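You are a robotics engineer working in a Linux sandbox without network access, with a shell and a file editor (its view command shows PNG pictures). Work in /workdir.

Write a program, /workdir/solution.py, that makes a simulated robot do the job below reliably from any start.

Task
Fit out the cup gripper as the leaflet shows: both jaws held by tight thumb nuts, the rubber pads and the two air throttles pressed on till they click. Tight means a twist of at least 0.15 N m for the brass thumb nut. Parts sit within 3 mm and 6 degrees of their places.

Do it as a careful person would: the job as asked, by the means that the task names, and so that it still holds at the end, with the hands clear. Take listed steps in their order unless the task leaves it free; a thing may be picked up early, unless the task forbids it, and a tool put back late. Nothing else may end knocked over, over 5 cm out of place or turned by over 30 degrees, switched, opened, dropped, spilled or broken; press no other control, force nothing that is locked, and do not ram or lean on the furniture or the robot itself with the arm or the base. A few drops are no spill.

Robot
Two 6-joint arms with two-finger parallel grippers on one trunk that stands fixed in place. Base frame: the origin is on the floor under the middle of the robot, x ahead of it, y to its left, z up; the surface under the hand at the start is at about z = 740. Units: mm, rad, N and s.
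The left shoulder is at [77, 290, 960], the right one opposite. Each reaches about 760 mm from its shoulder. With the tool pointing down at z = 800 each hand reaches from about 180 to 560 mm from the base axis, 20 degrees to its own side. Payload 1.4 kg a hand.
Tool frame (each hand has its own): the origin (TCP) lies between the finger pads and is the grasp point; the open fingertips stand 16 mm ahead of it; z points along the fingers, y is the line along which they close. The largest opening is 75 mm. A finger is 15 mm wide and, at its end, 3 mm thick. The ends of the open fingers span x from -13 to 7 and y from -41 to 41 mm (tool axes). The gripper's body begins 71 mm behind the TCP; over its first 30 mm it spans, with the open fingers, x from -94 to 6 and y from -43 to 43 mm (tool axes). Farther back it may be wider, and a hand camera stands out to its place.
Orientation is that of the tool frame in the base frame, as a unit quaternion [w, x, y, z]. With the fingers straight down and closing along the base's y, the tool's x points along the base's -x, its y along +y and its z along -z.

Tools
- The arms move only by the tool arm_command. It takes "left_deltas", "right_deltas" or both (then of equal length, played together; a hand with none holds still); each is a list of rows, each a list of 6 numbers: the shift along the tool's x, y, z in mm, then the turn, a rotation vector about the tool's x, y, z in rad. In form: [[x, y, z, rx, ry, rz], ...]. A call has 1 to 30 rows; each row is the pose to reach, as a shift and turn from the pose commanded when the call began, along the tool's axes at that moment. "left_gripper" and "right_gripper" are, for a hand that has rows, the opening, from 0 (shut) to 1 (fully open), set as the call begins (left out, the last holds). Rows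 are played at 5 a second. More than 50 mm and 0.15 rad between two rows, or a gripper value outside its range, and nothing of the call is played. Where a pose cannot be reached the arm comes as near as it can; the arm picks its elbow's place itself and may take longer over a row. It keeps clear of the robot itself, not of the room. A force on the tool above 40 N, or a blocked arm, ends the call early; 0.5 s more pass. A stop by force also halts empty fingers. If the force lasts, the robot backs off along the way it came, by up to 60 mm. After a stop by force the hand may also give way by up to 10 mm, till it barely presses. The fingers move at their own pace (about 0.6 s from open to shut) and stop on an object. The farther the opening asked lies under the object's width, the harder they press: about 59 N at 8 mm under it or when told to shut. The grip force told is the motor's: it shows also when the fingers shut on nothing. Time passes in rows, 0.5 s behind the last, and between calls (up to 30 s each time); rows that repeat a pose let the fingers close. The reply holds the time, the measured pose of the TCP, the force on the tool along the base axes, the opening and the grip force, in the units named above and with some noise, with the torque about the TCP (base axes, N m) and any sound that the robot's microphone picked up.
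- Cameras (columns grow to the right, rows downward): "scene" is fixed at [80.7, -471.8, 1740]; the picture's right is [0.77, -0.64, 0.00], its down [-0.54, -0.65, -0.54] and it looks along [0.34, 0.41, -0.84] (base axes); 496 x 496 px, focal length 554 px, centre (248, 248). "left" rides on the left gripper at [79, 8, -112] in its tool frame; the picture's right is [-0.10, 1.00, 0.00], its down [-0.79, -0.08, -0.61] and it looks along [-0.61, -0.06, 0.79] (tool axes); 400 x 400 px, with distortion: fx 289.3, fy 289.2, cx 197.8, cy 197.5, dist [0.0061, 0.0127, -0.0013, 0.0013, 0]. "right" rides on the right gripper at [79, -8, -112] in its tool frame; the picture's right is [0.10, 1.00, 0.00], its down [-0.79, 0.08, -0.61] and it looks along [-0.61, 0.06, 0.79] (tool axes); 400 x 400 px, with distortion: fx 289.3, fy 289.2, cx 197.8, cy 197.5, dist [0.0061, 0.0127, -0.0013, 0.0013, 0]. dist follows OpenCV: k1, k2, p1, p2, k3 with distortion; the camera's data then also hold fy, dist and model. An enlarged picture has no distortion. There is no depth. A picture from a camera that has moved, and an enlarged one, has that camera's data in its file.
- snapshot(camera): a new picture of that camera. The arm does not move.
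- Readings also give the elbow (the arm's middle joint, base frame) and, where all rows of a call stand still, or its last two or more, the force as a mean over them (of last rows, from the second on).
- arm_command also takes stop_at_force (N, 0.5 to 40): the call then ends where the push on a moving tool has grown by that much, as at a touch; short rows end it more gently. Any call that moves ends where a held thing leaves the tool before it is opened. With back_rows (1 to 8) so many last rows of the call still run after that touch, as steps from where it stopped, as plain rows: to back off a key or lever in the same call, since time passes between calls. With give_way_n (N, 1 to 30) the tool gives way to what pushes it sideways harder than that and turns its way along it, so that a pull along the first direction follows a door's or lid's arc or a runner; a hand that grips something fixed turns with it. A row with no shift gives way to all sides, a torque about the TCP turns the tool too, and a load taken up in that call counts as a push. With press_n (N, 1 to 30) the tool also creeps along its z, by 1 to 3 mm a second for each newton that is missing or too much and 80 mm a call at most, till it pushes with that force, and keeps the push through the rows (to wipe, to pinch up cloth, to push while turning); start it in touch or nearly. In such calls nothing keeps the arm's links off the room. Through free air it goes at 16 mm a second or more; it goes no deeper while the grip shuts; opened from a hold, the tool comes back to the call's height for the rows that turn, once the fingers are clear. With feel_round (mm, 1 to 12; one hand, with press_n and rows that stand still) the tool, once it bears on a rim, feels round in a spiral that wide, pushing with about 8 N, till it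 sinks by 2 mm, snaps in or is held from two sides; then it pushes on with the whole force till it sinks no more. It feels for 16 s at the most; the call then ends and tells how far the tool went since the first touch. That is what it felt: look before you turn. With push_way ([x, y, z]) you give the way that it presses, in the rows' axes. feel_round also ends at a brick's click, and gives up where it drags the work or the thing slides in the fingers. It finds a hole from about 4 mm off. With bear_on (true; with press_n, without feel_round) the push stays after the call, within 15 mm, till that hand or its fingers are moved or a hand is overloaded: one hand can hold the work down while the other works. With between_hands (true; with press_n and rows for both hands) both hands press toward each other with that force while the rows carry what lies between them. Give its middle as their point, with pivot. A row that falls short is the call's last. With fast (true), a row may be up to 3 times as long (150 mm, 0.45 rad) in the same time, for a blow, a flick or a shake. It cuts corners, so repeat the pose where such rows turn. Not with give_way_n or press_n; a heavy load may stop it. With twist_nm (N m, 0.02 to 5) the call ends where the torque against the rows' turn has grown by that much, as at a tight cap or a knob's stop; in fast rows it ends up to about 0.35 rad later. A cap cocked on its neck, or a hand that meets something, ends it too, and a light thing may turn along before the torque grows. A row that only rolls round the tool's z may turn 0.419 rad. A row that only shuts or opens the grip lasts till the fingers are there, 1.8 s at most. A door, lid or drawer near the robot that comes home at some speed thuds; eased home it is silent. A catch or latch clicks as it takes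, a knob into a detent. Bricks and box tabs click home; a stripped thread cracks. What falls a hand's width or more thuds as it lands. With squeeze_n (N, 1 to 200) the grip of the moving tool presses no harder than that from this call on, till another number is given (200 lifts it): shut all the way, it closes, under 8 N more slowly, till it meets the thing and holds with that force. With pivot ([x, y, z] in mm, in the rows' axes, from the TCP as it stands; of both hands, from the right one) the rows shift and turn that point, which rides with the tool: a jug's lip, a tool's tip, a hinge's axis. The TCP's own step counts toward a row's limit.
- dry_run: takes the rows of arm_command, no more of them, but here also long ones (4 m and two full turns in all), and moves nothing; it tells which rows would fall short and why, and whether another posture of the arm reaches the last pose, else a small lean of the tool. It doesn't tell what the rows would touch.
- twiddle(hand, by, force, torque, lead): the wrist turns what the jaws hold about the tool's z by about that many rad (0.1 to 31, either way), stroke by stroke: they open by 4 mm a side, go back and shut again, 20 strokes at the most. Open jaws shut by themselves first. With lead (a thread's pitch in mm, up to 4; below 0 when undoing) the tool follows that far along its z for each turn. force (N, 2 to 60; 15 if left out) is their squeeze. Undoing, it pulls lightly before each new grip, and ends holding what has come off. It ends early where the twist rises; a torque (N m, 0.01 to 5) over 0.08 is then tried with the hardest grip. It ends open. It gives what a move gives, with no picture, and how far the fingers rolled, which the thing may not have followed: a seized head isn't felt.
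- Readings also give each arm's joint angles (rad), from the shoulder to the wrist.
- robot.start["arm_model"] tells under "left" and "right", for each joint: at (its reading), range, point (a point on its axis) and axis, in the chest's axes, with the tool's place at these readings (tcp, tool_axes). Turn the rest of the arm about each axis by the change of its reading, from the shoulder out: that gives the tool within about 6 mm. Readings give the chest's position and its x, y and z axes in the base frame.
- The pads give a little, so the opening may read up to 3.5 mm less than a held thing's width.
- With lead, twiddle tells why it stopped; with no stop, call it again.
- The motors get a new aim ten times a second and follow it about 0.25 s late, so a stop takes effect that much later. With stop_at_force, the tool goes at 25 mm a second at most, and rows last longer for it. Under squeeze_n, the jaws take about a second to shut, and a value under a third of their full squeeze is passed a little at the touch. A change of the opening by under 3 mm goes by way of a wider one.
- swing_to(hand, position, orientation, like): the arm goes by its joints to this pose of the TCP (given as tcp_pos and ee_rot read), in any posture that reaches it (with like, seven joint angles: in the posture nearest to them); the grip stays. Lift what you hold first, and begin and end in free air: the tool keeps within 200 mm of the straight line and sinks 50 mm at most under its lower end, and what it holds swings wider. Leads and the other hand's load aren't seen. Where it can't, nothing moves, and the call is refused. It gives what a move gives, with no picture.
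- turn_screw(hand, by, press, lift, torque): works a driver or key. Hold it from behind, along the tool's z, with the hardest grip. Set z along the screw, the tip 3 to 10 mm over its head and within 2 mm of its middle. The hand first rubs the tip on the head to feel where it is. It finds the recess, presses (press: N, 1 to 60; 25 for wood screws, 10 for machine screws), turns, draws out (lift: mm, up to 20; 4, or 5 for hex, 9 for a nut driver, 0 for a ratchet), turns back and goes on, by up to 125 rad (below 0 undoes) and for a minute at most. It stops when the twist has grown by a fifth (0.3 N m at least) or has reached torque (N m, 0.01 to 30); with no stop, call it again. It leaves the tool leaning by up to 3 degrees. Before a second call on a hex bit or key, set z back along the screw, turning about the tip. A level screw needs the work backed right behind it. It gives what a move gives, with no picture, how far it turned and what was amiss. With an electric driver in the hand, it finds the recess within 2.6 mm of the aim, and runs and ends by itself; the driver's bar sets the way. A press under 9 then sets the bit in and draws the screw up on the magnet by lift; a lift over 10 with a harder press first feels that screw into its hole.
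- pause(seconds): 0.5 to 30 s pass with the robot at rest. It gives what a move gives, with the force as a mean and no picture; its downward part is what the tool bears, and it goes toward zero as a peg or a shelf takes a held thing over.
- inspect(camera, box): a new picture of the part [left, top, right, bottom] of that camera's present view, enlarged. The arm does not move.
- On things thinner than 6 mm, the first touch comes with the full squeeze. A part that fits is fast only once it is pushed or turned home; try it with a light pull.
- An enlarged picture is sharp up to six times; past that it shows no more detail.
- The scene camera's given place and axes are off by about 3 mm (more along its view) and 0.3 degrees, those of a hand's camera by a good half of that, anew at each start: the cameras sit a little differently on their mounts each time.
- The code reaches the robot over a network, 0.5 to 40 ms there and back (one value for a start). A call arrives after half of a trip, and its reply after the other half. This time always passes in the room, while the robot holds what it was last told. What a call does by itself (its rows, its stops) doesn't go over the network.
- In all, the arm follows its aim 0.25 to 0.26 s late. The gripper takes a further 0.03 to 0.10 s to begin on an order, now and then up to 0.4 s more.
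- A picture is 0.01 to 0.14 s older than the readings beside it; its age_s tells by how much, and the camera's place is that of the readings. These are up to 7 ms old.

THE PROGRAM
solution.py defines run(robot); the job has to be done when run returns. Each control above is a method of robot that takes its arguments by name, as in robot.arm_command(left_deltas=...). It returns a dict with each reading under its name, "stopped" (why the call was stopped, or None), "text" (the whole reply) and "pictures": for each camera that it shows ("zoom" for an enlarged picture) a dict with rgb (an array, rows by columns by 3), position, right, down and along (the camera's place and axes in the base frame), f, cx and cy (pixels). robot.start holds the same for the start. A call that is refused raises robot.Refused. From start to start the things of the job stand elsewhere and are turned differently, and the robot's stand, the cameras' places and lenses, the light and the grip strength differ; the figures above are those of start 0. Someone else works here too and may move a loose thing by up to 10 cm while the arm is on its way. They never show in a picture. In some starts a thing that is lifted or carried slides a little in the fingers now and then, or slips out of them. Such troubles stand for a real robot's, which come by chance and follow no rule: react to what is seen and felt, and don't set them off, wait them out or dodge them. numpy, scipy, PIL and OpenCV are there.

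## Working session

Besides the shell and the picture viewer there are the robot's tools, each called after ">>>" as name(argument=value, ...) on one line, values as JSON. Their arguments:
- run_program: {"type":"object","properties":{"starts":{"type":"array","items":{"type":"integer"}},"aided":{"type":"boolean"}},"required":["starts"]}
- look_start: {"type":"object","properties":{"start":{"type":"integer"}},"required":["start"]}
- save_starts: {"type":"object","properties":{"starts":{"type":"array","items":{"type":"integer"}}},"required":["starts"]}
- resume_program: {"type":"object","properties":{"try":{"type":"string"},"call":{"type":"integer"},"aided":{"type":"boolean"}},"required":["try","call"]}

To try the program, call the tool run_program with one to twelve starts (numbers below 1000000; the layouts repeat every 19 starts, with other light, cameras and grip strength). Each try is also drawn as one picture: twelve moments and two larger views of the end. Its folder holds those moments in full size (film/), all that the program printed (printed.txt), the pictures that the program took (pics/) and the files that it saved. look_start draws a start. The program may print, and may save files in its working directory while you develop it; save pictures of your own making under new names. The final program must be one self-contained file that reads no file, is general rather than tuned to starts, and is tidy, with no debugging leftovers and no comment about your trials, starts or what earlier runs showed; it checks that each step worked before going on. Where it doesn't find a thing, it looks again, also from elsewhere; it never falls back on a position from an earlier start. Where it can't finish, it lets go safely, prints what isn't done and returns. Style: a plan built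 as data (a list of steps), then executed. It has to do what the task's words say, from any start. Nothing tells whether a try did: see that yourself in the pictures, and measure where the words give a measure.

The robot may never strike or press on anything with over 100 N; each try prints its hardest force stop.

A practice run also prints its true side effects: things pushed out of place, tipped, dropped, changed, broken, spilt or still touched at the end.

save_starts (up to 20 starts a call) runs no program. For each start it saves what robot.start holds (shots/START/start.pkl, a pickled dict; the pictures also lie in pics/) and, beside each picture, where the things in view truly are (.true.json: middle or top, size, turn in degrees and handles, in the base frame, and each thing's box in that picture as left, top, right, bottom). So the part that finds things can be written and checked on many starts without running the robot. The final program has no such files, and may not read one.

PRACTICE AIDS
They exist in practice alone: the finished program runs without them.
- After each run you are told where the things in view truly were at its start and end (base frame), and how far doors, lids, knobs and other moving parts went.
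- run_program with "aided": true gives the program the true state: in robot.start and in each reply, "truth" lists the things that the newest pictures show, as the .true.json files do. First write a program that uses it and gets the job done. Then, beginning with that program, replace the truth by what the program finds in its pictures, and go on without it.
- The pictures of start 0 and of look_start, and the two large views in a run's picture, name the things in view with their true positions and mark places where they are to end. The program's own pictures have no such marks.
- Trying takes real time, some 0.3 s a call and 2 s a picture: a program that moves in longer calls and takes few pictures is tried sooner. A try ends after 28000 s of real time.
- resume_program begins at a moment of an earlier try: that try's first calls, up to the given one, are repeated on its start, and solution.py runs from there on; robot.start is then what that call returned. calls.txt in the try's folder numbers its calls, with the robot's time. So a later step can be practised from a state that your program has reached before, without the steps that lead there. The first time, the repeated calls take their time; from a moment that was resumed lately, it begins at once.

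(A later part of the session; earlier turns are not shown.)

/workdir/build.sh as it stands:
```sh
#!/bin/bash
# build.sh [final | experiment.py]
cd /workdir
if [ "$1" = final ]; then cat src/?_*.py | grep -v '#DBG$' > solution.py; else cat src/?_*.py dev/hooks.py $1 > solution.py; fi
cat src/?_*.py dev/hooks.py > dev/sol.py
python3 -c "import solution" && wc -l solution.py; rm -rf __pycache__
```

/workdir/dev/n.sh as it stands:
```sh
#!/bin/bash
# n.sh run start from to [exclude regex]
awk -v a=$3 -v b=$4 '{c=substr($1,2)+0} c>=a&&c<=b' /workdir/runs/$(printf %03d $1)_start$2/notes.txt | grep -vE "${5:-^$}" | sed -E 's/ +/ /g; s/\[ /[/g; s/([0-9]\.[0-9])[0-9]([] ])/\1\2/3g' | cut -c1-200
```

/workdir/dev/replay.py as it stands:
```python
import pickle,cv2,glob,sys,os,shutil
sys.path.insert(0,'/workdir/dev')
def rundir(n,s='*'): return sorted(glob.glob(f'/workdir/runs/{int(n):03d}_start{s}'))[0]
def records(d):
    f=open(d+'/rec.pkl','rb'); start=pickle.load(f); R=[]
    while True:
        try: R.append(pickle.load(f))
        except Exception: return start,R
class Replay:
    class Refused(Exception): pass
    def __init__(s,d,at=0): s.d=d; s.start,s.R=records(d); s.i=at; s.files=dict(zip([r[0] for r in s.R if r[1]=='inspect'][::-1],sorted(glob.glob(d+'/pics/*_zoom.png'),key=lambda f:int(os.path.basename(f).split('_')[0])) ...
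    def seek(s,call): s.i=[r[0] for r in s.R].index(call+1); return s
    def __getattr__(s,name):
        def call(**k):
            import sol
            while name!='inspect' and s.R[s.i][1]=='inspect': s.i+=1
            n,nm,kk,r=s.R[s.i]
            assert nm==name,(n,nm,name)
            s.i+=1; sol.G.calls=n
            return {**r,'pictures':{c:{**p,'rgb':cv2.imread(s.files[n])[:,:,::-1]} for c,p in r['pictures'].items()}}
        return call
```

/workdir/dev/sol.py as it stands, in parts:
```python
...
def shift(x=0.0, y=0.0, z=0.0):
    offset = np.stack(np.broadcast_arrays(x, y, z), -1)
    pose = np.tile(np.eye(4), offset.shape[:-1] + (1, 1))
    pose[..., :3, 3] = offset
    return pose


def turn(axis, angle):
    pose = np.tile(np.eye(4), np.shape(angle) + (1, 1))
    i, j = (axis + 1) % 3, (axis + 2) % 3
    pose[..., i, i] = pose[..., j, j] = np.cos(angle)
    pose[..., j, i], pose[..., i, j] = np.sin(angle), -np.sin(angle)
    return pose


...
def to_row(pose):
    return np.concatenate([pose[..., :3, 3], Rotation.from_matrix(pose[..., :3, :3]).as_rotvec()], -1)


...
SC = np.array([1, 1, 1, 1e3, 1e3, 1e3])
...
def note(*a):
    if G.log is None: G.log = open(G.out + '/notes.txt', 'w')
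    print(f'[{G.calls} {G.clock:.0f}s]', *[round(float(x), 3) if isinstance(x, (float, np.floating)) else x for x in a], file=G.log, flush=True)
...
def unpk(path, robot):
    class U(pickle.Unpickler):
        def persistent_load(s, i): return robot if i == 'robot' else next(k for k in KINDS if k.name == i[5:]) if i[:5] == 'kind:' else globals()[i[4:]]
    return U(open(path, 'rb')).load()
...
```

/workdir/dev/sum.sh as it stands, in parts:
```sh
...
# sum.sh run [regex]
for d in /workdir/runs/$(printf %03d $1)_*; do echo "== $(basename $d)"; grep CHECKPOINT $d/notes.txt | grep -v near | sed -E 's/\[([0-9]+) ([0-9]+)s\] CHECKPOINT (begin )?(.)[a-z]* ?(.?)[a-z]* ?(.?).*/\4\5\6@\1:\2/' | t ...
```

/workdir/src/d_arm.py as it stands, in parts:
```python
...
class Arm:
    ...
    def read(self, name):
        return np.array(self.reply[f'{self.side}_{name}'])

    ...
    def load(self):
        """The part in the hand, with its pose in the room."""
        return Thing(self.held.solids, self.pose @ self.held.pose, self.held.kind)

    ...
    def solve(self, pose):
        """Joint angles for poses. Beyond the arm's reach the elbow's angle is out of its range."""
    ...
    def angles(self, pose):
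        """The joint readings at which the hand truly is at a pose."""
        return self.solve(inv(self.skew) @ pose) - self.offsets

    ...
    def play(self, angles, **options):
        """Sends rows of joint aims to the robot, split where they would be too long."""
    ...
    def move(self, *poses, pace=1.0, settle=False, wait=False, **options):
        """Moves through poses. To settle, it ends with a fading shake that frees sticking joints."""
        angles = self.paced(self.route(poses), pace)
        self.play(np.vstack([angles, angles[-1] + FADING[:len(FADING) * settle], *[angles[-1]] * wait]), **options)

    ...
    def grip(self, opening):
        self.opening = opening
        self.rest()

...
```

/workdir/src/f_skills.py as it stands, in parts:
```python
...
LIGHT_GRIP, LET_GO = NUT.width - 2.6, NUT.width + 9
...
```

```bash
cd /workdir; for s in 1 22 27 37 43 44 45 46 47 48 49 50; do echo "== $s"; grep -E "GAP|twists|CHECKPOINT near|stroke|SETBACK|begin .* thumb" runs/027_start$s/notes.txt | sed -E 's/ +/ /g; s/\[ /[/g' | awk '{ if ($3=="GAP") {printf "g%.1f/%d ", $4, $NF=="]"?$(NF-1):$NF} else if ($3=="twists") {m=0; for(i=4;i<=NF;i++){v=$i; gsub(/[\[\]]/,"",v); if(v+0>m)m=v+0}; printf "T%.2f(%d) ", m, NF-4} else if ($3=="stroke") {printf "%s %.2f %.1f..%.1f ", $4,$5,$6,$7} else if ($3=="SETBACK") {printf "SB%s ", $1} else if ($4=="near") {printf "NEAR%s ", $1} else {printf "\n %s %s: ", $1, $5}}'; echo; done
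```

```text
== 1

 [107 left: left 0.74 0.7..-1.4 g6.1/0 g3.8/0 g1.4/0 g0.4/0 NEAR[186 T0.12(4) T0.36(3) g0.3/0 
 [204 right: left 0.87 0.5..-1.4 g5.9/-2 g3.8/-1 g1.7/-1 g0.5/-1 NEAR[282 T0.10(4) T0.43(9) g0.3/-2 SB[424 
== 22

 [131 left: left 0.92 0.3..-1.2 g5.6/3 g3.7/3 g1.4/11 g0.8/13 NEAR[216 T0.07(3) T0.06(3) T0.04(3) T0.57(5) g0.2/8 
 [252 right: right 0.92 1.2..-0.2 g5.9/6 g3.8/7 g1.5/8 g0.7/8 NEAR[340 T0.08(3) T0.05(3) T0.12(3) T0.54(8) g0.1/0 
== 27

 [117 left: left 0.83 0.5..-1.4 g6.3/-1 g3.8/2 g1.7/3 g0.5/9 NEAR[200 T0.08(3) T0.04(3) T0.37(9) g-0.3/-7 
 [232 right: right 0.87 1.2..-0.3 g5.6/13 g3.4/19 g1.2/21 g0.5/19 NEAR[320 T0.07(3) T0.07(3) T0.10(3) T0.49(7) g-0.2/0 
== 37

 [155 left: SB[178 
 [190 left: left 0.70 0.5..-1.4 g5.8/2 g3.7/4 g1.6/4 g0.6/0 NEAR[274 T1.20(3) g0.6/21 
 [283 right: right 0.79 1.4..-0.3 g6.1/4 g3.8/3 g1.6/0 g0.5/5 NEAR[363 T0.06(3) T0.41(4) g0.2/37 
== 43

 [134 left: left 0.70 0.5..-1.4 g6.0/-2 g4.0/-2 g1.9/0 g0.5/0 NEAR[210 T0.11(3) T0.36(7) g0.0/-43 
 [232 right: right 0.79 1.4..-0.3 g5.8/10 g3.6/8 g1.5/11 g0.6/-3 NEAR[312 T0.09(3) T0.09(3) T0.50(5) g0.0/3 
== 44

 [115 left: left 0.70 0.5..-1.4 g5.9/-3 g3.6/0 g1.7/0 g0.5/0 NEAR[213 T0.60(9) g0.3/-53 
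 [229 right: left 0.87 0.3..-1.4 g5.9/-4 g3.8/-6 g1.6/-4 g0.5/-6 NEAR[311 T0.08(3) T0.34(7) g0.3/3 
== 45

 [142 left: left 0.87 0.3..-1.4 g6.0/5 g3.7/3 g1.5/4 g0.7/3 NEAR[226 T0.07(3) T0.08(3) T0.61(6) g-0.1/0 
 [255 right: right 0.92 1.4..-0.5 g5.7/10 SB[309 
 [313 right: right 0.87 1.4..-0.5 g4.9/8 SB[342 
 [346 right: right 0.92 1.4..-0.5 g4.2/11 g3.5/2 g2.3/14 g1.6/31 g1.3/29 g0.8/34 g0.8/11 NEAR[438 T0.11(3) T0.07(3) T0.07(3) T0.10(3) T0.11(3) T0.09(3) T0.11(4) T0.07(3) T0.05(3) T0.06(3) T0.04(3) T0.12(3) SB[534 
 [538 right: right 0.87 1.4..-0.5 g0.1/34 g-0.1/31 SB[574 
 [578 right: right 0.92 1.4..-0.5 g0.1/-12 NEAR[588 T0.13(3) T0.57(7) g-0.0/9 SB[788 
== 46

 [106 left: SB[171 SB[175 SB[181 SB[187 SB[193 SB[199 
 [203 left: left 0.87 0.5..-1.4 g6.4/-1 g4.2/-2 g2.0/-2 g0.6/-3 NEAR[263 T0.12(3) T0.41(5) g0.4/14 
 [283 right: right 0.87 1.2..-0.3 g6.0/3 g3.7/2 g1.5/5 g0.5/6 NEAR[367 T0.12(4) T0.12(4) T0.46(5) g0.4/7 
== 47

 [120 left: left 0.83 0.3..-1.4 g6.0/2 g3.9/-1 g1.6/-1 g0.6/-1 NEAR[207 T0.08(3) T0.10(4) T0.43(4) g0.3/5 
 [234 right: right 0.79 1.4..-0.5 g6.0/6 g3.9/5 g1.7/5 g0.6/6 NEAR[316 T0.10(4) T0.32(9) SB[340 
 [344 right: right 0.79 1.4..-0.5 g0.3/54 g0.2/48 g0.2/46 g0.2/42 NEAR[399 T0.54(2) g0.1/44 SB[463 
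== 48

 [119 left: left 0.70 0.5..-1.4 g6.1/2 g3.8/3 g1.8/5 g0.6/5 NEAR[197 T0.09(3) T0.49(9) g0.1/10 
 [221 right: left 0.83 0.3..-1.4 g5.9/-4 g3.7/-4 g1.4/-4 g0.6/-5 NEAR[303 T0.10(3) T0.10(3) T0.48(6) g0.4/0 
== 49

 [111 left: right 0.79 1.4..-0.3 g6.1/0 g4.0/0 g1.9/-1 g0.5/-26 g0.9/-27 g0.8/-37 g0.7/-38 g0.6/-28 NEAR[249 T0.20(9) T0.36(2) g0.3/-28 
 [272 right: right 0.66 1.4..-0.5 g6.3/0 g4.2/0 g2.0/-2 g0.5/-6 NEAR[351 T0.08(3) T0.39(7) g0.5/16 
== 50
SB[67 
 [156 left: left 0.66 0.7..-1.4 g6.1/-2 g3.8/-1 g1.5/-1 g0.5/-1 NEAR[239 T0.10(3) T0.48(4) g0.4/4 
 [258 right: left 0.79 0.5..-1.4 g6.1/-4 g3.9/-3 g1.8/-3 g0.6/-4 NEAR[338 T0.07(3) T0.08(3) T0.49(4) g0.2/2 
```

```bash
cd /workdir && cat > dev/nuts.sh <<'E'
#!/bin/bash
for d in /workdir/runs/$(printf %03d $1)_*; do printf "== ${d##*start}"; grep -E "GAP|twists|CHECKPOINT near|stroke |SETBACK|begin .* thumb" $d/notes.txt | sed -E 's/ +/ /g; s/\[ /[/g' | awk '{ if ($3=="GAP") {printf "g%.1f/%d ", $4, $NF=="]"?$(NF-1):$NF} else if ($3=="twists") {m=0; for(i=4;i<=NF;i++){v=$i; gsub(/[\[\]]/,"",v); if(v+0>m)m=v+0}; printf "T%.2f(%d) ", m, NF-4} else if ($3=="stroke") {printf "%s %.2f %.1f..%.1f ", $4,$5,$6,$7} else if ($3=="SETBACK") {printf "SB%s ", $1} else if ($4=="near") {printf "NEAR%s ", $1} else {printf "\n %s %s: ", $1, $5}}'; echo; done
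E
chmod +x dev/nuts.sh; dev/nuts.sh 22 | sed -E 's/: (left|right) .*(g[-0-9./]+ NEAR)/ \1 \2/' | tr '\n' ' ' | sed 's/==/\n==/g'; diff <(sed -n '/^def swing(/,/^def free_hands/p' dev/src_run22/f_skills.py) <(sed -n '/^def swing(/,/^def free_hands/p' src/f_skills.py)
```

```text
== 21  [129 left left g0.5/8 NEAR[202 T0.44(5) g0.2/7   [215 right left g0.5/7 NEAR[292 T0.07(3) T0.06(3) SB[309   [313 right left g0.3/8 NEAR[325 T0.09(3) T0.05(3) T0.45(4) g0.3/7  
== 22SB[95 SB[107 SB[119 SB[131 SB[143 SB[155  
== 25  [116 left left g0.6/-1 NEAR[210 T0.10(4) T0.41(4) g0.5/-1   [230 right left g0.5/-3 NEAR[315 T0.07(3) T0.54(3) g0.4/2  
== 26  [139 left left g0.6/1 NEAR[224 T0.13(3) T0.39(3) g0.3/4   [243 right: right 0.92 1.4..-0.5 g5.6/9 g4.9/10 g5.0/-41 SB[318   [322 right right g0.8/10 NEAR[397 T0.09(3) T0.07(3) T0.12(3) T0.05(3) T0.13(3) T0.47(8) g0.4/-2 SB[592  
== 27SB[88 SB[108 SB[120 SB[132 SB[144 SB[156  
== 29  [132 left left g0.5/-2 NEAR[215 T0.54(5) g0.1/3   [228 right right g0.7/7 NEAR[311 T0.08(3) T0.46(7) g0.1/1  
== 31  [137 left left g0.5/-1 NEAR[214 T0.41(2) g0.4/2   [224 right left g0.6/-4 NEAR[301 T0.09(3) T0.41(5) g0.3/-1  
== 36  [117 left left g0.6/3 NEAR[200 T0.12(3) T0.41(5) g0.3/3   [221 right right g0.6/-1 NEAR[298 T0.08(3) T0.50(3) g0.2/-4  
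== 37SB[72 SB[153 SB[223 SB[296 SB[366 SB[442  
== 38  [125 left left g0.5/2 NEAR[207 T0.30(9) g0.3/5   [223 right right g0.6/-30 NEAR[348 T0.12(3) T0.29(3) g0.2/1  
== 39  [107 left left g0.6/-8 NEAR[184 T0.39(3) g0.4/1   [195 right left g0.6/-1 NEAR[279 T0.11(3) T0.33(3) g0.4/4  
== 42  [147 left left g0.2/2 NEAR[224 SB[225   [229 left left g0.3/2 NEAR[241 SB[242   [246 left left g0.3/3 NEAR[258 T0.32(3) g0.3/4   [269 right left g0.6/-2 NEAR[347 T0.10(4) T0.47(4) g0.3/2  43,44c43,44
<             swing(stroke, stroke.start, stroke.end, LIGHT_GRIP, gap)
<             swing(stroke, stroke.end, stroke.start, LET_GO, gap, hop=10)
---
>             swing(stroke, stroke.start, stroke.end, LIGHT_GRIP, max(gap - 2, 0))
>             swing(stroke, stroke.end, stroke.start, LET_GO, max(gap - 2, 0), hop=10)
50c50
<     """Turns a nut home with a light grip, then on by small steps with a firm one till it is tight."""
---
>     """Turns a nut by small steps with a firm grip till it is tight; while it is slack, on with a light one."""
52,54c52,53
<     for _ in range(12):
<         swing(stroke, stroke.start, stroke.end, LIGHT_GRIP, 0)
<         swing(stroke, stroke.end, middle + 0.25, LET_GO, 0.5, hop=8)
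---
>     for again in range(12):
>         swing(stroke, stroke.end if again else stroke.start, middle + 0.25, LET_GO, 0.5, hop=8)
66a66
>         swing(stroke, stroke.start, stroke.end, LIGHT_GRIP, 0)
```

```bash
cd /workdir && dev/n.sh 27 44 200 229 'search'; dev/n.sh 27 43 205 232 'search';  dev/n.sh 27 47 312 340 'search'; dev/n.sh 27 37 262 283 search
```

```text
[202 293s] bearings 0.84 180 [0.04 0.1 0.0] [0.0 -0.6 -1.5]
[202 293s] GAP 1.657 jaw [0.76 0.41 -14.1 0.7 2.7 0.7]
[203 296s] swing -1.396 [-0.04 0.07 -0.0] [4. -1.7 -0.2] 20.5 11.5 [0.4 0.7 0.3 10.9 0.4 -0.4]
[204 299s] swing 0.524 [-0.06 0.06 -0.0] [1.8 -0.1 0.6] 30.5 0.0 [0.9 -0.0 -0.1 -3.4 -4.7 -4.4]
[205 302s] swing -1.396 [-0.06 0.05 0.0] [0.2 0.5 -0.7] 20.5 11.8 [-0.2 1.0 -1.7 14.6 2.9 6.7]
[206 304s] swing 0.524 [-0.06 -0.04 -0.0] [-6.5 4. -0.4] 30.6 0.0 [0.5 -0.2 0.5 -11.5 -0.6 -3.1]
[207 307s] swing -1.396 [-0.02 0.03 0.0] [-4.7 1.7 0.2] 20.6 12.0 [-1.2 0.8 -0.0 9.0 1.5 9.4]
[208 310s] swing 0.524 [0.02 0.04 -0.0] [6.5 -5.3 -0.4] 30.6 0.0 [0.9 0.5 0.2 -8.5 -1.4 -0.0]
[209 312s] swing -1.396 [-0.05 0.04 0.0] [-0.9 0.3 -0.2] 20.5 11.2 [-1.3 1.3 -1.2 10.5 7.7 6.6]
[210 315s] swing 0.524 [0.02 0. -0.02] [2.4 -2.4 0.3] 30.4 0.2 [1.7 0.8 -0.1 -6.7 -1.9 0.5]
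[213 316s] bearings 0.84 176 [0.24 0.2 -0.3] [-0.6 -0.2 1.2]
[213 316s] GAP 0.473 jaw [0.84 0.41 -14.1 1.1 1.9 -0.7]
[213 316s] CHECKPOINT near
[214 318s] swing -0.186 [0. 0. 0.05] [0.1 0. -1.1] 30.4 0.1 [-1.19 0.4 -5.4 5.5 7.7 3.4]
[225 326s] twists [0. 0.6 0.26 0.22 0.2 0.2 0.2 0.2 0.2 0.1]
[229 328s] bearings 0.75 256 [0.71 1.9 0.1] [10.5 1.2 -1. ]
[229 328s] GAP 0.347 jaw [0.84 -1.44 -14.4 -0.6 -2.1 -53.4 ]
[229 328s] CHECKPOINT begin right thumb nut
[205 310s] swing 0.524 [-0.03 0.05 -0.0] [-2.2 3.5 1.6] 30.4 0.0 [1.3 0.7 -0.5 -7.1 4.9 -1.9]
[206 312s] swing -1.396 [-0.02 0.03 0.0] [-6.1 1.8 -0.6] 20.3 11.5 [0.4 1.4 -1.7 8.4 1.8 0.9]
[207 315s] swing 0.524 [0.02 -0.06 -0.0] [-8. 5.5 0.2] 30.6 0.1 [1.6 -0.3 1.1 -3.0 -2.6 -0.0]
[210 316s] bearings 0.87 181 [-0.5 0.11 -0.3] [-1.8 2.9 -1.6]
[210 316s] GAP 0.531 jaw [0.39 0.56 -14.1 1.8 1.1 0.4]
[210 316s] CHECKPOINT near
[211 318s] swing -0.186 [0. -0.03 0. ] [6.2 -4. -1. ] 30.6 0.0 [-0.69 0.0 -3.9 6.1 7.7 1.5]
[216 322s] twists [0. 0.11 0.06 0.0]
[217 324s] swing 0.524 [0.05 0.11 -0.0] [7. -4.3 0.1] 30.2 0.1 [2.1 0.2 0.2 -5.5 -0.8 0.1]
[218 326s] swing -1.396 [0. -0.01 0.17] [-8.9 1.9 0. ] 21.4 16.2 [-1.3 2.0 -4.2 7.0 9.4 8.1]
[219 328s] swing -0.186 [0.02 0.03 -0.0] [-1.1 1.9 -0.4] 30.4 0.0 [1.3 1.8 2.3 -1.2 -6.6 -3.6]
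[228 335s] twists [0. 0.04 0.21 0.2 0.1 0.1 0.3 0.3]
[232 337s] bearings 0.82 280 [0.85 2.2 -0.1] [6.1 -0.8 3.5]
[232 337s] GAP 0.046 jaw [0.83 -1.31 -14.3 -0.1 0.3 -43.5]
[232 337s] CHECKPOINT begin right thumb nut
[312 490s] swing -0.524 [-0.03 0.01 0.0] [-3.1 -2.2 0.3] 20.5 10.8 [-0.7 0.2 -0.4 -0.8 4.2 13.8]
[313 493s] swing 1.396 [0.02 -0.01 -0.0] [-6.1 -1.4 -0.1] 30.1 0.0 [0.8 1.2 -1.5 0.1 5.8 2.7]
[316 494s] bearings 0.84 590 [-0.11 0.2 0.1] [2.5 0.0 1.5]
[316 494s] GAP 0.631 jaw [-0.46 1.01 -13.9 -0.0 2.1 6.4]
[316 494s] CHECKPOINT near
[317 496s] swing 0.686 [0.01 0.03 0.0] [1.2 1.6 -0.5] 30.1 0.0 [1.6 -1.6 -3.7 3.9 3.6 -2.8 ]
[322 500s] twists [0. 0.03 0.04 0.1 ]
[323 502s] swing 1.396 [-0.03 0.01 -0.0] [-7.4 -0.8 -0.6] 30.1 0.1 [0.6 0.9 -0.5 1.0 -0.8 -0.0]
[324 504s] swing -0.524 [0.01 -0.02 0.1] [-6.7 -5.2 -0.3] 20.9 12.9 [0.7 0.6 -0.7 1.2 -1.2 4.5]
[325 506s] swing 0.686 [0.02 -0.02 -0.0] [-3.8 -1.4 0.4] 30.3 0.1 [1.4 1.0 0.5 -1.2 -6.7 1.3]
[336 515s] twists [0. 0.12 0.18 0.1 0.1 0.2 0.1 0.1 0.3 0.3]
[340 517s] bearings 0.79 398 [-0.83 1.0 0.1] [-4.5 9.1 -0.1]
[340 517s] SETBACK the right jaw is not where it was put [('carry_out', 1656), ('screw_on', 1571), ('gauge', 1516), ('measure', 1428)]
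[263 375s] bearings 0.84 176 [-0.13 0.0 0.0] [-1.9 -0.4 -5.1]
[263 375s] GAP 1.649 jaw [0.02 0.23 -13.9 1.5 0.5 4.4]
[264 378s] swing -1.396 [0.01 -0.1 0.03] [-8. 2. -0.5] 20.4 10.4 [-0.3 1.3 -2.4 7.4 3.2 11.3]
[265 381s] swing 0.524 [-0.05 -0.02 -0.0] [-6.5 5.7 -0.2] 31.0 0.1 [0.5 -1.6 -1.2 -3.1 0.5 -1.9]
[266 383s] swing -1.396 [-0.01 -0.14 0.0] [-8. 2.4 -0.1] 20.2 11.1 [-0.2 0.8 -3.5 1.0 10.2 5.6]
[267 386s] swing 0.524 [-0.03 -0.07 0.0] [-7.6 5.5 -0.5] 30.7 0.0 [1.2 -1.7 -2.4 -1.5 -2.7 3.2 ]
[268 388s] swing -1.396 [0.01 -0.02 0.0] [-8.9 2.3 0.3] 20.7 9.8 [-0.1 0.6 -3.3 3.7 10. 6.6]
[269 391s] swing 0.524 [-0.06 0. -0.03] [-0.1 0.3 -0.2] 30.7 0.1 [0.0 -3.1 -0.6 -4.5 -4.0 4.1]
[270 394s] swing -1.396 [0. 0.01 0.03] [-5.6 1.7 0.3] 20.8 10.3 [-0.5 0.9 -1.8 0.4 12.9 8.3]
[271 396s] swing 0.524 [-0.04 0. -0.01] [-3.2 2.2 0.7] 30.2 0.0 [-0.2 -2.4 -1.2 -5.9 2.0 -5.4]
[274 397s] bearings 0.81 178 [0.67 1.4 -0.9] [4.4 -2.9 3.5 ]
[274 397s] GAP 0.642 jaw [-0.16 0.02 -13.7 2.0 1.7 -0.6]
[274 397s] CHECKPOINT near
[275 399s] swing -0.186 [0.02 0.01 0.0] [1.8 -1.1 0.5] 30.2 0.1 [-1.1 -1.6 -7.7 8.4 12.8 2.7]
[279 403s] twists [0. 0.63 1.2 ]
[283 405s] bearings 0.89 246 [0.03 0.2 0.5] [-2.6 -0.9 0.7 ]
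[283 405s] GAP 0.599 jaw [0.11 -0.43 -13.8 0.7 2.0 21.5]
[283 405s] CHECKPOINT begin right thumb nut
```

```bash
cd /workdir && cat > dev/tw.py <<'E'
import sys,glob,pickle,re,numpy as np
for d in sorted(glob.glob(f'/workdir/runs/{int(sys.argv[1]):03d}_*')):
    R={}; f=open(d+'/rec.pkl','rb'); pickle.load(f)
    while True:
        try: n,name,k,r=pickle.load(f); R[n]=(name,k,r)
        except EOFError: break
    L=open(d+'/notes.txt').read().splitlines(); last=None; light=''
    for l in L:
        if ' swing ' in l:
            v=[float(x) for x in re.findall(r'-?\d+\.?\d*(?:e-?\d+)?',l)]; last=v
            if v[10]>5: light=f'light T{v[5]:.2f} w{v[9]} z{v[13]:.1f}'
        if ' twists ' in l:
            tw=[float(x) for x in re.findall(r'-?\d+\.\d*',l)][1:]
            if max(tw)<float(sys.argv[2]): continue
            n=int(last[0]); name,k,r=R[n+1]; side='left' if 'left_deltas' in k else 'right'
            w=[R[n+1+i][2][side+'_width'] for i in range(len(tw)+1)]; fz=[R[n+1+i][2][side+'_force'][2] for i in range(len(tw)+1)]
            print(d.split('start')[1],n,side[0],light,'| at',last[11:14],'w',min(w),max(w),'fz',max(fz),tw)
E
python3 dev/tw.py 22 0.14; python3 dev/tw.py 27 0.14
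```

```text
21 204 l light T0.05 w21.1 z17.9 | at [9.68, -1.2, 10.45] w 18.8 20.2 fz 1.0 [0.25, 0.17, 0.37, 0.27, 0.44]
21 343 l light T0.11 w21.2 z24.7 | at [3.07, -0.44, -1.16] w 19.9 20.5 fz 1.6 [0.29, 0.23, 0.24, 0.45]
25 220 l light T0.13 w21.0 z0.1 | at [1.05, 1.6, 2.11] w 20.5 20.7 fz 1.5 [0.21, 0.26, 0.33, 0.41]
25 325 l light T0.08 w20.9 z0.7 | at [1.93, 1.85, 4.38] w 20.6 20.6 fz 1.7 [0.18, 0.48, 0.54]
26 234 l light T0.12 w20.6 z1.8 | at [0.58, 1.68, 3.93] w 20.4 20.4 fz 2.5 [0.39, 0.27, 0.37]
26 439 r light T0.07 w20.4 z0.6 | at [0.99, -0.05, 2.17] w 20.2 20.5 fz 2.5 [0.06, 0.18, 0.21, 0.08, 0.24, 0.3, 0.25, 0.47]
29 217 l light T0.09 w20.7 z-1.4 | at [-0.41, -0.0, 2.12] w 20.1 20.2 fz 2.2 [0.19, 0.26, 0.27, 0.54, 0.41]
29 321 r light T0.13 w20.6 z1.8 | at [1.9, 0.32, 3.32] w 20.4 20.4 fz 1.3 [0.1, 0.15, 0.13, 0.1, 0.2, 0.38, 0.46]
31 216 l light T0.22 w20.5 z-0.1 | at [1.11, 1.14, 2.53] w 20.1 20.1 fz 1.5 [0.34, 0.41]
31 311 l light T0.12 w20.8 z-0.6 | at [0.61, 2.13, 1.84] w 20.4 20.4 fz 2.2 [0.19, 0.34, 0.26, 0.27, 0.41]
36 210 l light T0.11 w20.9 z0.2 | at [-1.27, -0.1, 2.11] w 19.7 20.3 fz 1.6 [0.13, 0.28, 0.24, 0.27, 0.41]
36 308 r light T-0.01 w20.5 z-0.4 | at [1.62, 0.58, 1.89] w 19.8 19.8 fz 3.0 [0.23, 0.5, 0.35]
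38 209 l light T0.01 w20.7 z0.8 | at [-0.37, 2.08, 4.26] w 20.0 20.0 fz 1.8 [0.06, 0.06, 0.15, 0.2, 0.12, 0.13, 0.28, 0.3]
38 358 r light T0.09 w21.0 z-0.4 | at [0.86, -0.59, 1.61] w 19.9 20.1 fz 1.4 [0.21, 0.28, 0.29]
39 186 l light T0.11 w21.0 z-1.5 | at [1.3, 0.63, 3.52] w 20.5 20.5 fz 2.2 [0.19, 0.34, 0.39]
39 289 l light T0.05 w20.3 z0.1 | at [0.61, -1.17, 1.49] w 20.3 20.3 fz 2.1 [0.21, 0.28, 0.33]
42 260 l light T0.05 w20.7 z-1.4 | at [1.03, 0.43, 1.39] w 20.7 20.8 fz 0.3 [0.3, 0.24, 0.32]
42 357 l light T0.08 w21.2 z1.4 | at [0.91, 0.11, 2.61] w 20.6 20.7 fz 1.6 [0.12, 0.33, 0.25, 0.47]
1 195 l light T0.10 w21.0 z-0.3 | at [0.67, -0.64, 2.34] w 20.7 20.7 fz 2.3 [0.23, 0.29, 0.36]
1 291 l light T0.05 w20.8 z-1.4 | at [0.27, -1.03, 2.52] w 19.9 20.0 fz 1.5 [0.2, 0.13, 0.17, 0.13, 0.25, 0.19, 0.43, 0.3]
22 241 l light T0.07 w20.4 z-0.1 | at [-1.23, 1.85, 3.09] w 20.4 20.9 fz 2.5 [0.2, 0.19, 0.24, 0.57, 0.36]
22 365 r light T0.14 w20.3 z0.2 | at [0.64, 1.42, 4.34] w 19.8 20.5 fz 3.3 [0.21, 0.24, 0.19, 0.27, 0.19, 0.16, 0.45, 0.54]
27 217 l light T0.09 w21.4 z0.7 | at [0.44, -0.36, 2.71] w 20.1 21.0 fz 1.5 [0.18, 0.22, 0.18, 0.23, 0.18, 0.37, 0.26, 0.19, 0.34]
27 345 r light T0.09 w20.5 z0.6 | at [1.09, 0.89, 2.56] w 20.7 20.7 fz 1.3 [0.11, 0.12, 0.16, 0.12, 0.25, 0.34, 0.49]
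37 275 l light T0.03 w20.8 z-1.9 | at [-1.18, -1.64, -7.7] w 23.0 23.1 fz 1.2 [0.63, 1.2]
37 372 r light T0.14 w21.1 z0.9 | at [0.96, 0.36, 1.69] w 20.7 20.7 fz 2.1 [0.17, 0.29, 0.22, 0.41]
43 219 l light T0.17 w21.4 z-4.2 | at [1.35, 1.8, 2.34] w 20.7 20.7 fz 1.5 [0.04, 0.21, 0.21, 0.15, 0.19, 0.36, 0.32]
43 329 r light T0.07 w20.7 z-1.5 | at [0.17, 0.75, 2.49] w 20.7 20.7 fz 2.7 [0.14, 0.15, 0.3, 0.5]
44 214 l light T0.03 w20.5 z-1.3 | at [-1.19, 0.47, -5.43] w 20.0 22.6 fz 0.0 [0.6, 0.26, 0.22, 0.21, 0.23, 0.24, 0.21, 0.22, 0.13]
44 320 l light T0.14 w20.5 z0.3 | at [2.17, -1.03, 2.9] w 20.3 20.3 fz 3.4 [0.15, 0.09, 0.18, 0.13, 0.34, 0.22, 0.33]
45 243 l light T0.11 w20.6 z-1.2 | at [2.03, 0.14, 1.66] w 20.6 20.6 fz 1.8 [0.17, 0.21, 0.26, 0.27, 0.34, 0.61]
45 597 r light T0.03 w20.3 z0.8 | at [1.1, -0.35, 4.15] w 20.7 20.7 fz 2.6 [0.1, 0.22, 0.24, 0.15, 0.22, 0.57, 0.39]
46 272 l light T0.14 w20.8 z-2.2 | at [0.26, 1.05, 1.67] w 20.1 20.7 fz 2.3 [0.17, 0.41, 0.18, 0.19, 0.36]
46 384 r light T0.06 w21.1 z-1.1 | at [0.61, -0.41, 3.52] w 20.0 20.0 fz 1.4 [0.19, 0.24, 0.26, 0.28, 0.46]
47 224 l light T0.02 w20.6 z-0.3 | at [1.54, -0.9, 3.98] w 19.7 19.7 fz 2.5 [0.14, 0.26, 0.28, 0.43]
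47 325 r light T0.12 w20.9 z-0.8 | at [1.4, 1.01, 0.52] w 19.9 20.0 fz 3.2 [0.12, 0.18, 0.13, 0.12, 0.25, 0.17, 0.16, 0.3, 0.32]
47 400 r light T0.12 w20.9 z-0.8 | at [0.21, -1.13, -3.06] w 20.3 20.3 fz 0.6 [0.45, 0.54]
48 206 l light T0.09 w20.9 z-1.3 | at [-0.06, 1.71, 0.93] w 20.7 20.8 fz 0.7 [0.14, 0.05, 0.03, 0.1, 0.25, 0.12, 0.32, 0.25, 0.49]
48 320 l light T0.08 w20.9 z-1.5 | at [-0.15, 0.82, 1.72] w 20.0 20.6 fz 1.9 [0.19, 0.34, 0.21, 0.14, 0.12, 0.48]
49 250 r light T0.08 w20.9 z-2.4 | at [1.04, -2.67, -2.75] w 20.6 20.6 fz 0.8 [0.09, 0.13, 0.15, 0.11, 0.13, 0.15, 0.14, 0.2, 0.14]
49 264 r light T0.18 w20.7 z0.7 | at [1.11, 0.17, 1.26] w 20.6 20.9 fz 1.5 [0.33, 0.36]
49 360 r light T0.12 w20.5 z-1.0 | at [-0.32, -1.31, 0.34] w 20.1 20.1 fz 1.6 [0.14, 0.07, 0.11, 0.18, 0.27, 0.28, 0.39]
50 248 l light T0.10 w20.6 z-0.4 | at [1.41, -1.73, 3.13] w 20.5 20.5 fz 2.4 [0.21, 0.25, 0.47, 0.48]
50 355 l light T0.08 w20.5 z-0.5 | at [1.29, -1.18, 3.08] w 19.7 19.7 fz 0.9 [0.18, 0.25, 0.49, 0.42]
```

```bash
cd /workdir && cat > /tmp/t1.py <<'E'
import sys,pickle,numpy as np
d=f'/workdir/runs/{int(sys.argv[1]):03d}_start{sys.argv[2]}'; a,b=int(sys.argv[3]),int(sys.argv[4])
f=open(d+'/rec.pkl','rb'); pickle.load(f)
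while True:
    try: n,name,k,r=pickle.load(f)
    except EOFError: break
    if a<=n<=b:
        side='left' if 'left_deltas' in k or k.get('camera')=='left' or k.get('hand')=='left' else 'right'
        T=[t for t in r.get('truth',[]) if 'nut' in t['name'] or 'jaw' in t['name']]
        print(n,name[:4],r.get(side+'_width'),r.get(side+'_torque'),r.get(side+'_force'),[(t['name'][:5],t['yaw']) for t in T], list(r['pictures']))
        if n==b and T: print(T[0])
E
python3 /tmp/t1.py 27 43 208 232; sed -n 1,200p dev/th.py | head -30
```

```text
208 arm_ 30.6 [0.01, 0.01, 0.0] [-1.2, 1.1, 0.4] [('left ', -90.0), ('right', -90.0), ('brass', -171.0), ('brass', -23.0)] []
209 insp None None None [('left ', -90.0), ('right', -90.0), ('brass', -171.0), ('brass', -23.0)] ['zoom']
210 insp None None None [('left ', -90.0), ('right', -90.0), ('brass', -171.0), ('brass', -23.0)] ['zoom']
211 arm_ 30.6 [0.0, -0.03, 0.0] [6.2, -4.0, -1.0] [('left ', -90.0), ('right', -90.0), ('brass', -171.0), ('brass', -23.0)] []
212 arm_ 20.1 [0.13, -0.07, 0.06] [1.6, -0.3, 1.0] [('left ', -93.0), ('right', -90.0), ('brass', -172.0), ('brass', -23.0)] []
213 arm_ 20.1 [-0.05, -0.19, 0.11] [-4.2, 1.7, -0.2] [('left ', -93.0), ('right', -90.0), ('brass', -175.0), ('brass', -23.0)] []
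214 arm_ 20.1 [-0.07, -0.18, 0.06] [1.0, -1.2, -1.1] [('left ', -93.0), ('right', -90.0), ('brass', -179.0), ('brass', -23.0)] []
215 arm_ 20.1 [-0.06, -0.23, 0.09] [0.0, 0.9, 1.4] [('left ', -93.0), ('right', -90.0), ('brass', 176.0), ('brass', -23.0)] []
216 arm_ 30.2 [0.03, -0.07, 0.04] [1.1, -1.1, -0.3] [('left ', -93.0), ('right', -90.0), ('brass', 176.0), ('brass', -23.0)] []
217 arm_ 30.2 [0.05, 0.11, -0.05] [7.0, -4.3, 0.1] [('left ', -93.0), ('right', -90.0), ('brass', 176.0), ('brass', -23.0)] []
218 arm_ 21.4 [0.0, -0.01, 0.17] [-8.9, 1.9, 0.0] [('left ', -93.0), ('right', -90.0), ('brass', 68.0), ('brass', -23.0)] []
219 arm_ 30.4 [0.02, 0.03, -0.03] [-1.1, 1.9, -0.4] [('left ', -93.0), ('right', -90.0), ('brass', 68.0), ('brass', -23.0)] []
220 arm_ 20.7 [-0.17, -0.02, -0.04] [-1.0, 0.6, 0.7] [('left ', -93.0), ('right', -90.0), ('brass', 68.0), ('brass', -23.0)] []
221 arm_ 20.7 [-0.08, 0.16, 0.04] [2.9, -1.4, 0.4] [('left ', -93.0), ('right', -90.0), ('brass', 65.0), ('brass', -23.0)] []
222 arm_ 20.7 [-0.09, -0.15, 0.21] [-5.6, 1.5, 0.2] [('left ', -93.0), ('right', -90.0), ('brass', 62.0), ('brass', -23.0)] []
223 arm_ 20.7 [0.25, 0.27, 0.21] [5.8, -3.3, 1.5] [('left ', -93.0), ('right', -90.0), ('brass', 58.0), ('brass', -23.0)] []
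224 arm_ 20.7 [-0.14, 0.06, 0.15] [-1.1, 1.2, -0.3] [('left ', -93.0), ('right', -90.0), ('brass', 54.0), ('brass', -23.0)] []
225 arm_ 20.7 [-0.07, 0.02, 0.19] [-0.8, -0.4, -0.1] [('left ', -93.0), ('right', -90.0), ('brass', 50.0), ('brass', -23.0)] []
226 arm_ 20.7 [0.13, 0.01, 0.36] [-5.3, 1.5, 0.5] [('left ', -93.0), ('right', -90.0), ('brass', 47.0), ('brass', -23.0)] []
227 arm_ 20.7 [-0.09, 0.05, 0.32] [-1.7, 0.8, 1.3] [('left ', -93.0), ('right', -90.0), ('brass', 43.0), ('brass', -23.0)] []
228 arm_ 30.2 [0.0, -0.02, 0.09] [1.8, -1.6, -0.2] [('left ', -93.0), ('right', -90.0), ('brass', 43.0), ('brass', -23.0)] []
229 arm_ 30.2 [0.01, 0.0, 0.01] [1.3, -0.7, -0.2] [('left ', -93.0), ('right', -90.0), ('brass', 43.0), ('brass', -23.0)] []
230 arm_ 30.2 [0.02, -0.03, 0.02] [0.3, 0.3, -0.1] [('left ', -93.0), ('right', -90.0), ('brass', 43.0), ('brass', -23.0)] []
231 insp None None None [('left ', -93.0), ('right', -90.0), ('brass', 43.0), ('brass', -23.0)] ['zoom']
232 insp None None None [('left ', -93.0), ('right', -90.0), ('brass', 43.0), ('brass', -23.0)] ['zoom']
{'name': 'left gripper jaw', 'centre': [529.0, 61.0, 821.0], 'size': [35.0, 142.0, 30.0], 'yaw': -93.0, 'tilt': 0, 'foot_top_z': [806.0, 836.0]}
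# th.py run start name from to : truth history
import sys; sys.path.insert(0,'/workdir/dev')
import replay
s,R=replay.records(replay.rundir(sys.argv[1],sys.argv[2])); seen=set()
for n,name,k,r in R:
    for t in r.get('truth',[]):
        if sys.argv[3] in t.get('name',''):
            v=(*[int(x) for x in t['centre']],t.get('yaw'),*[int(x) for x in t.get('size',[])],*[(a,b) for a,b in t.items() if a not in('centre','yaw','size','name','box','boxes','seen_in','camera')])
            if v[:4] not in seen and int(sys.argv[4])<=n<=int(sys.argv[5]): print(n,*v,end=' | ')
            seen.add(v[:4])
print()
```

```bash
cd /workdir && ls dev; grep -l unpk dev/*.py; cat dev/x_resume.py 2>/dev/null | head -40; ls runs | tr '\n' ' '; python3 /tmp/t1.py 27 47 316 338 | cut -c1-150
```

```text
bundle.py
drops.py
ed.py
ev.sh
fake.py
fixm.py
fixposes.pkl
hooks.py
kin.py
mc.py
mont.py
mot.py
n.sh
nuts.sh
rematch.py
replay.py
scans.py
sk.py
sol.py
src_run22
sum.sh
th.py
tw.py
util.py
vis.py
x_body.py
x_drop.py
x_part.py
x_slip.py
dev/hooks.py
dev/sol.py
002_start1 003_start1 004_start18 005_start0 006_start1 006_start20 007_start0 007_start1 007_start10 007_start11 007_start2 007_start3 007_start4 007_start5 007_start6 007_start7 007_start8 007_start9 008_start12 008_start13 008_start14 008_start15 008_start16 008_start17 008_start18 009_start19 010_start5 011_start5 011_start8 012_start0 012_start1 012_start3 012_start9 013_start0 014_start0 015_start0 016_start0 017_start0 018_start0 019_start0 020_start1 020_start2 020_start3 020_start4 021_start10 021_start11 021_start12 021_start13 021_start14 021_start15 021_start16 021_start5 021_start6 021_start7 021_start8 021_start9 022_start21 022_start22 022_start25 022_start26 022_start27 022_start29 022_start31 022_start36 022_start37 022_start38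 022_start39 022_start42 023_start1 023_start11 023_start14 023_start27 023_start37 023_start4 023_start6 023_start9 024_start1 024_start11 024_start14 024_start22 024_start27 024_start37 024_start4 024_start9 025_start14 026_start10 026_start12 026_start14 026_start17 026_start18 026_start2 026_start6 026_start7 027_start1 027_start22 027_start27 027_start37 027_start43 027_start44 027_start45 027_start46 027_start47 027_start48 027_start49 027_start50 316 insp None None None [('left ', -90.0), ('right', -90.0), ('brass', 100.0), ('brass', -48.0)] ['zoom']
317 arm_ 30.1 [0.01, 0.03, 0.04] [1.2, 1.6, -0.5] [('left ', -90.0), ('right', -90.0), ('brass', 100.0), ('brass', -48.0)] []
318 arm_ 20.2 [-0.07, -0.03, 0.01] [0.1, 1.4, 0.2] [('left ', -90.0), ('right', -86.0), ('brass', 100.0), ('brass', -49.0)] []
319 arm_ 20.2 [0.11, -0.11, 0.03] [0.8, 1.0, 0.3] [('left ', -90.0), ('right', -86.0), ('brass', 100.0), ('brass', -53.0)] []
320 arm_ 20.2 [-0.02, -0.04, 0.04] [1.6, 0.8, -0.6] [('left ', -90.0), ('right', -86.0), ('brass', 100.0), ('brass', -57.0)] []
321 arm_ 20.2 [-0.25, 0.12, 0.1] [4.8, 1.8, 0.3] [('left ', -90.0), ('right', -86.0), ('brass', 100.0), ('brass', -61.0)] []
322 arm_ 30.1 [0.01, 0.01, 0.0] [0.3, 0.4, -0.6] [('left ', -90.0), ('right', -86.0), ('brass', 100.0), ('brass', -61.0)] []
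323 arm_ 30.1 [-0.03, 0.01, -0.01] [-7.4, -0.8, -0.6] [('left ', -90.0), ('right', -86.0), ('brass', 100.0), ('brass', -61.0)] []
324 arm_ 20.9 [0.01, -0.02, 0.12] [-6.7, -5.2, -0.3] [('left ', -90.0), ('right', -86.0), ('brass', 100.0), ('brass', -157.0)] []
325 arm_ 30.3 [0.02, -0.02, -0.06] [-3.8, -1.4, 0.4] [('left ', -90.0), ('right', -86.0), ('brass', 100.0), ('brass', -157.0)] []
326 arm_ 19.9 [-0.01, -0.05, -0.05] [-2.9, -0.2, 0.2] [('left ', -90.0), ('right', -86.0), ('brass', 100.0), ('brass', -157.0)] []
327 arm_ 19.9 [-0.21, -0.1, 0.12] [-0.4, -0.4, 3.2] [('left ', -90.0), ('right', -86.0), ('brass', 100.0), ('brass', -160.0)] []
328 arm_ 20.0 [-0.31, -0.05, 0.18] [-0.5, -0.1, 2.8] [('left ', -90.0), ('right', -86.0), ('brass', 100.0), ('brass', -164.0)] []
329 arm_ 20.0 [-0.13, 0.02, 0.13] [1.1, 0.8, 2.0] [('left ', -90.0), ('right', -86.0), ('brass', 100.0), ('brass', -168.0)] []
330 arm_ 20.0 [-0.05, -0.07, 0.12] [-0.4, -0.1, 1.4] [('left ', -90.0), ('right', -86.0), ('brass', 100.0), ('brass', -172.0)] []
331 arm_ 20.0 [-0.02, 0.12, 0.25] [-3.1, -2.5, 0.0] [('left ', -90.0), ('right', -86.0), ('brass', 100.0), ('brass', -176.0)] []
332 arm_ 20.0 [-0.06, 0.04, 0.17] [-1.1, -1.1, 0.6] [('left ', -90.0), ('right', -86.0), ('brass', 100.0), ('brass', -180.0)] []
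333 arm_ 20.0 [-0.05, 0.11, 0.16] [0.9, -0.1, -0.3] [('left ', -90.0), ('right', -86.0), ('brass', 100.0), ('brass', 177.0)] []
334 arm_ 20.0 [0.04, -0.04, 0.3] [-1.1, -2.5, 0.0] [('left ', -90.0), ('right', -86.0), ('brass', 100.0), ('brass', 173.0)] []
335 arm_ 20.0 [0.02, -0.03, 0.32] [-3.2, -2.6, 0.5] [('left ', -90.0), ('right', -86.0), ('brass', 100.0), ('brass', 169.0)] []
336 arm_ 30.2 [0.01, 0.01, 0.04] [0.3, -1.2, 0.7] [('left ', -90.0), ('right', -86.0), ('brass', 100.0), ('brass', 169.0)] []
337 arm_ 30.2 [0.05, -0.04, 0.0] [-3.3, -1.1, -1.6] [('left ', -90.0), ('right', -86.0), ('brass', 100.0), ('brass', 169.0)] []
338 arm_ 30.2 [0.0, -0.02, 0.0] [-0.5, -0.7, -1.0] [('left ', -90.0), ('right', -86.0), ('brass', 100.0), ('brass', 169.0)] []
{'name': 'left gripper jaw', 'centre': [529.0, 9.0, 821.0], 'size': [35.0, 142.0, 30.0], 'yaw': -90.0, 'tilt': 0, 'foot_top_z': [806.0, 836.0]}
```

```bash
cd /workdir && cat > dev/x_curve.py <<'E'


def experiment(robot):
    c = unpk('/workdir/runs/027_start43/ck/210.pkl', robot); bench, stroke = c['bench'], c['stroke']
    arm, middle = stroke.arm, (stroke.start + stroke.end) / 2
    def yaw(): return [t['yaw'] for t in arm.reply.get('truth', []) if 'nut' in t['name'] and t['centre'][2] > 800 or 'left' in t['name']]
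    for again in range(9):
        arm.opening = LET_GO
        arm.move(stroke.seat @ turn(Z, middle + 0.3) @ shift(z=1.5) @ stroke.grip, pace=0.7, settle=True)
        note('at', to_row(inv(stroke.seat @ turn(Z, middle + 0.3)) @ arm.pose @ inv(stroke.grip)) * SC)
        arm.grip(0.0); T = []
        for spin in middle + 0.3 - 0.07 * np.arange(1, 11):
            arm.play([arm.angles(stroke.seat @ turn(Z, spin) @ shift(z=1.5) @ stroke.grip)])
            off = to_row(inv(stroke.seat @ turn(Z, spin) @ shift(z=1.5)) @ arm.pose @ inv(stroke.grip)) * SC
            note('step', yaw(), arm.read('torque'), arm.read('force'), arm.read('width'), off, (arm.solve(arm.aim) - arm.solve(arm.reading)) * 1e3); T.append(arm.read('torque')[Z])
        arm.grip(LET_GO)
E
./build.sh dev/x_curve.py
```

```text
1749 solution.py
```

>>> resume_program(try="027_start43", call=210, aided=true)

```text
start 43: the program ran to its end; ended at 437 s after 117 calls; force stops 0; side effects: none; picture: runs/028_start43/film.png
truly, at the start (base frame, mm): left gripper jaw middle [429.0, -68.0, 755.0], turned -160.0 degrees; right gripper jaw middle [343.0, 197.0, 755.0], turned 28.0 degrees; brass thumb nut middle [439.0, -204.0, 747.0], turned -23.0 degrees; brass thumb nut middle [440.0, -312.0, 747.0], turned -23.0 degrees; rubber grip pad middle [481.0, 288.0, 752.0], turned -14.0 degrees; rubber grip pad middle [433.0, 209.0, 752.0], turned 39.0 degrees; rubber grip pad middle [602.0, 286.0, 752.0], turned 4.0 degrees; rubber grip pad middle [525.0, 270.0, 752.0], turned -128.0 degrees; blue air throttle middle [506.0, -280.0, 757.0], turned -76.0 degrees; red air throttle middle [556.0, -167.0, 757.0], turned 122.0 degrees
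truly, at the end (base frame, mm): left gripper jaw middle [529.0, 59.0, 821.0], turned -91.0 degrees; right gripper jaw middle [529.0, -19.0, 821.0], turned -90.0 degrees; brass thumb nut middle [588.0, 53.0, 827.0], turned 13.0 degrees; brass thumb nut middle [440.0, -312.0, 747.0], turned -23.0 degrees; rubber grip pad middle [481.0, 288.0, 752.0], turned -14.0 degrees; rubber grip pad middle [433.0, 209.0, 752.0], turned 39.0 degrees; rubber grip pad middle [602.0, 286.0, 752.0], turned 4.0 degrees; blue air throttle middle [506.0, -280.0, 757.0], turned -76.0 degrees; red air throttle middle [556.0, -167.0, 757.0], turned 122.0 degrees; gripper leaflet middle [841.0, 128.0, 873.0], turned -94.0 degrees
```

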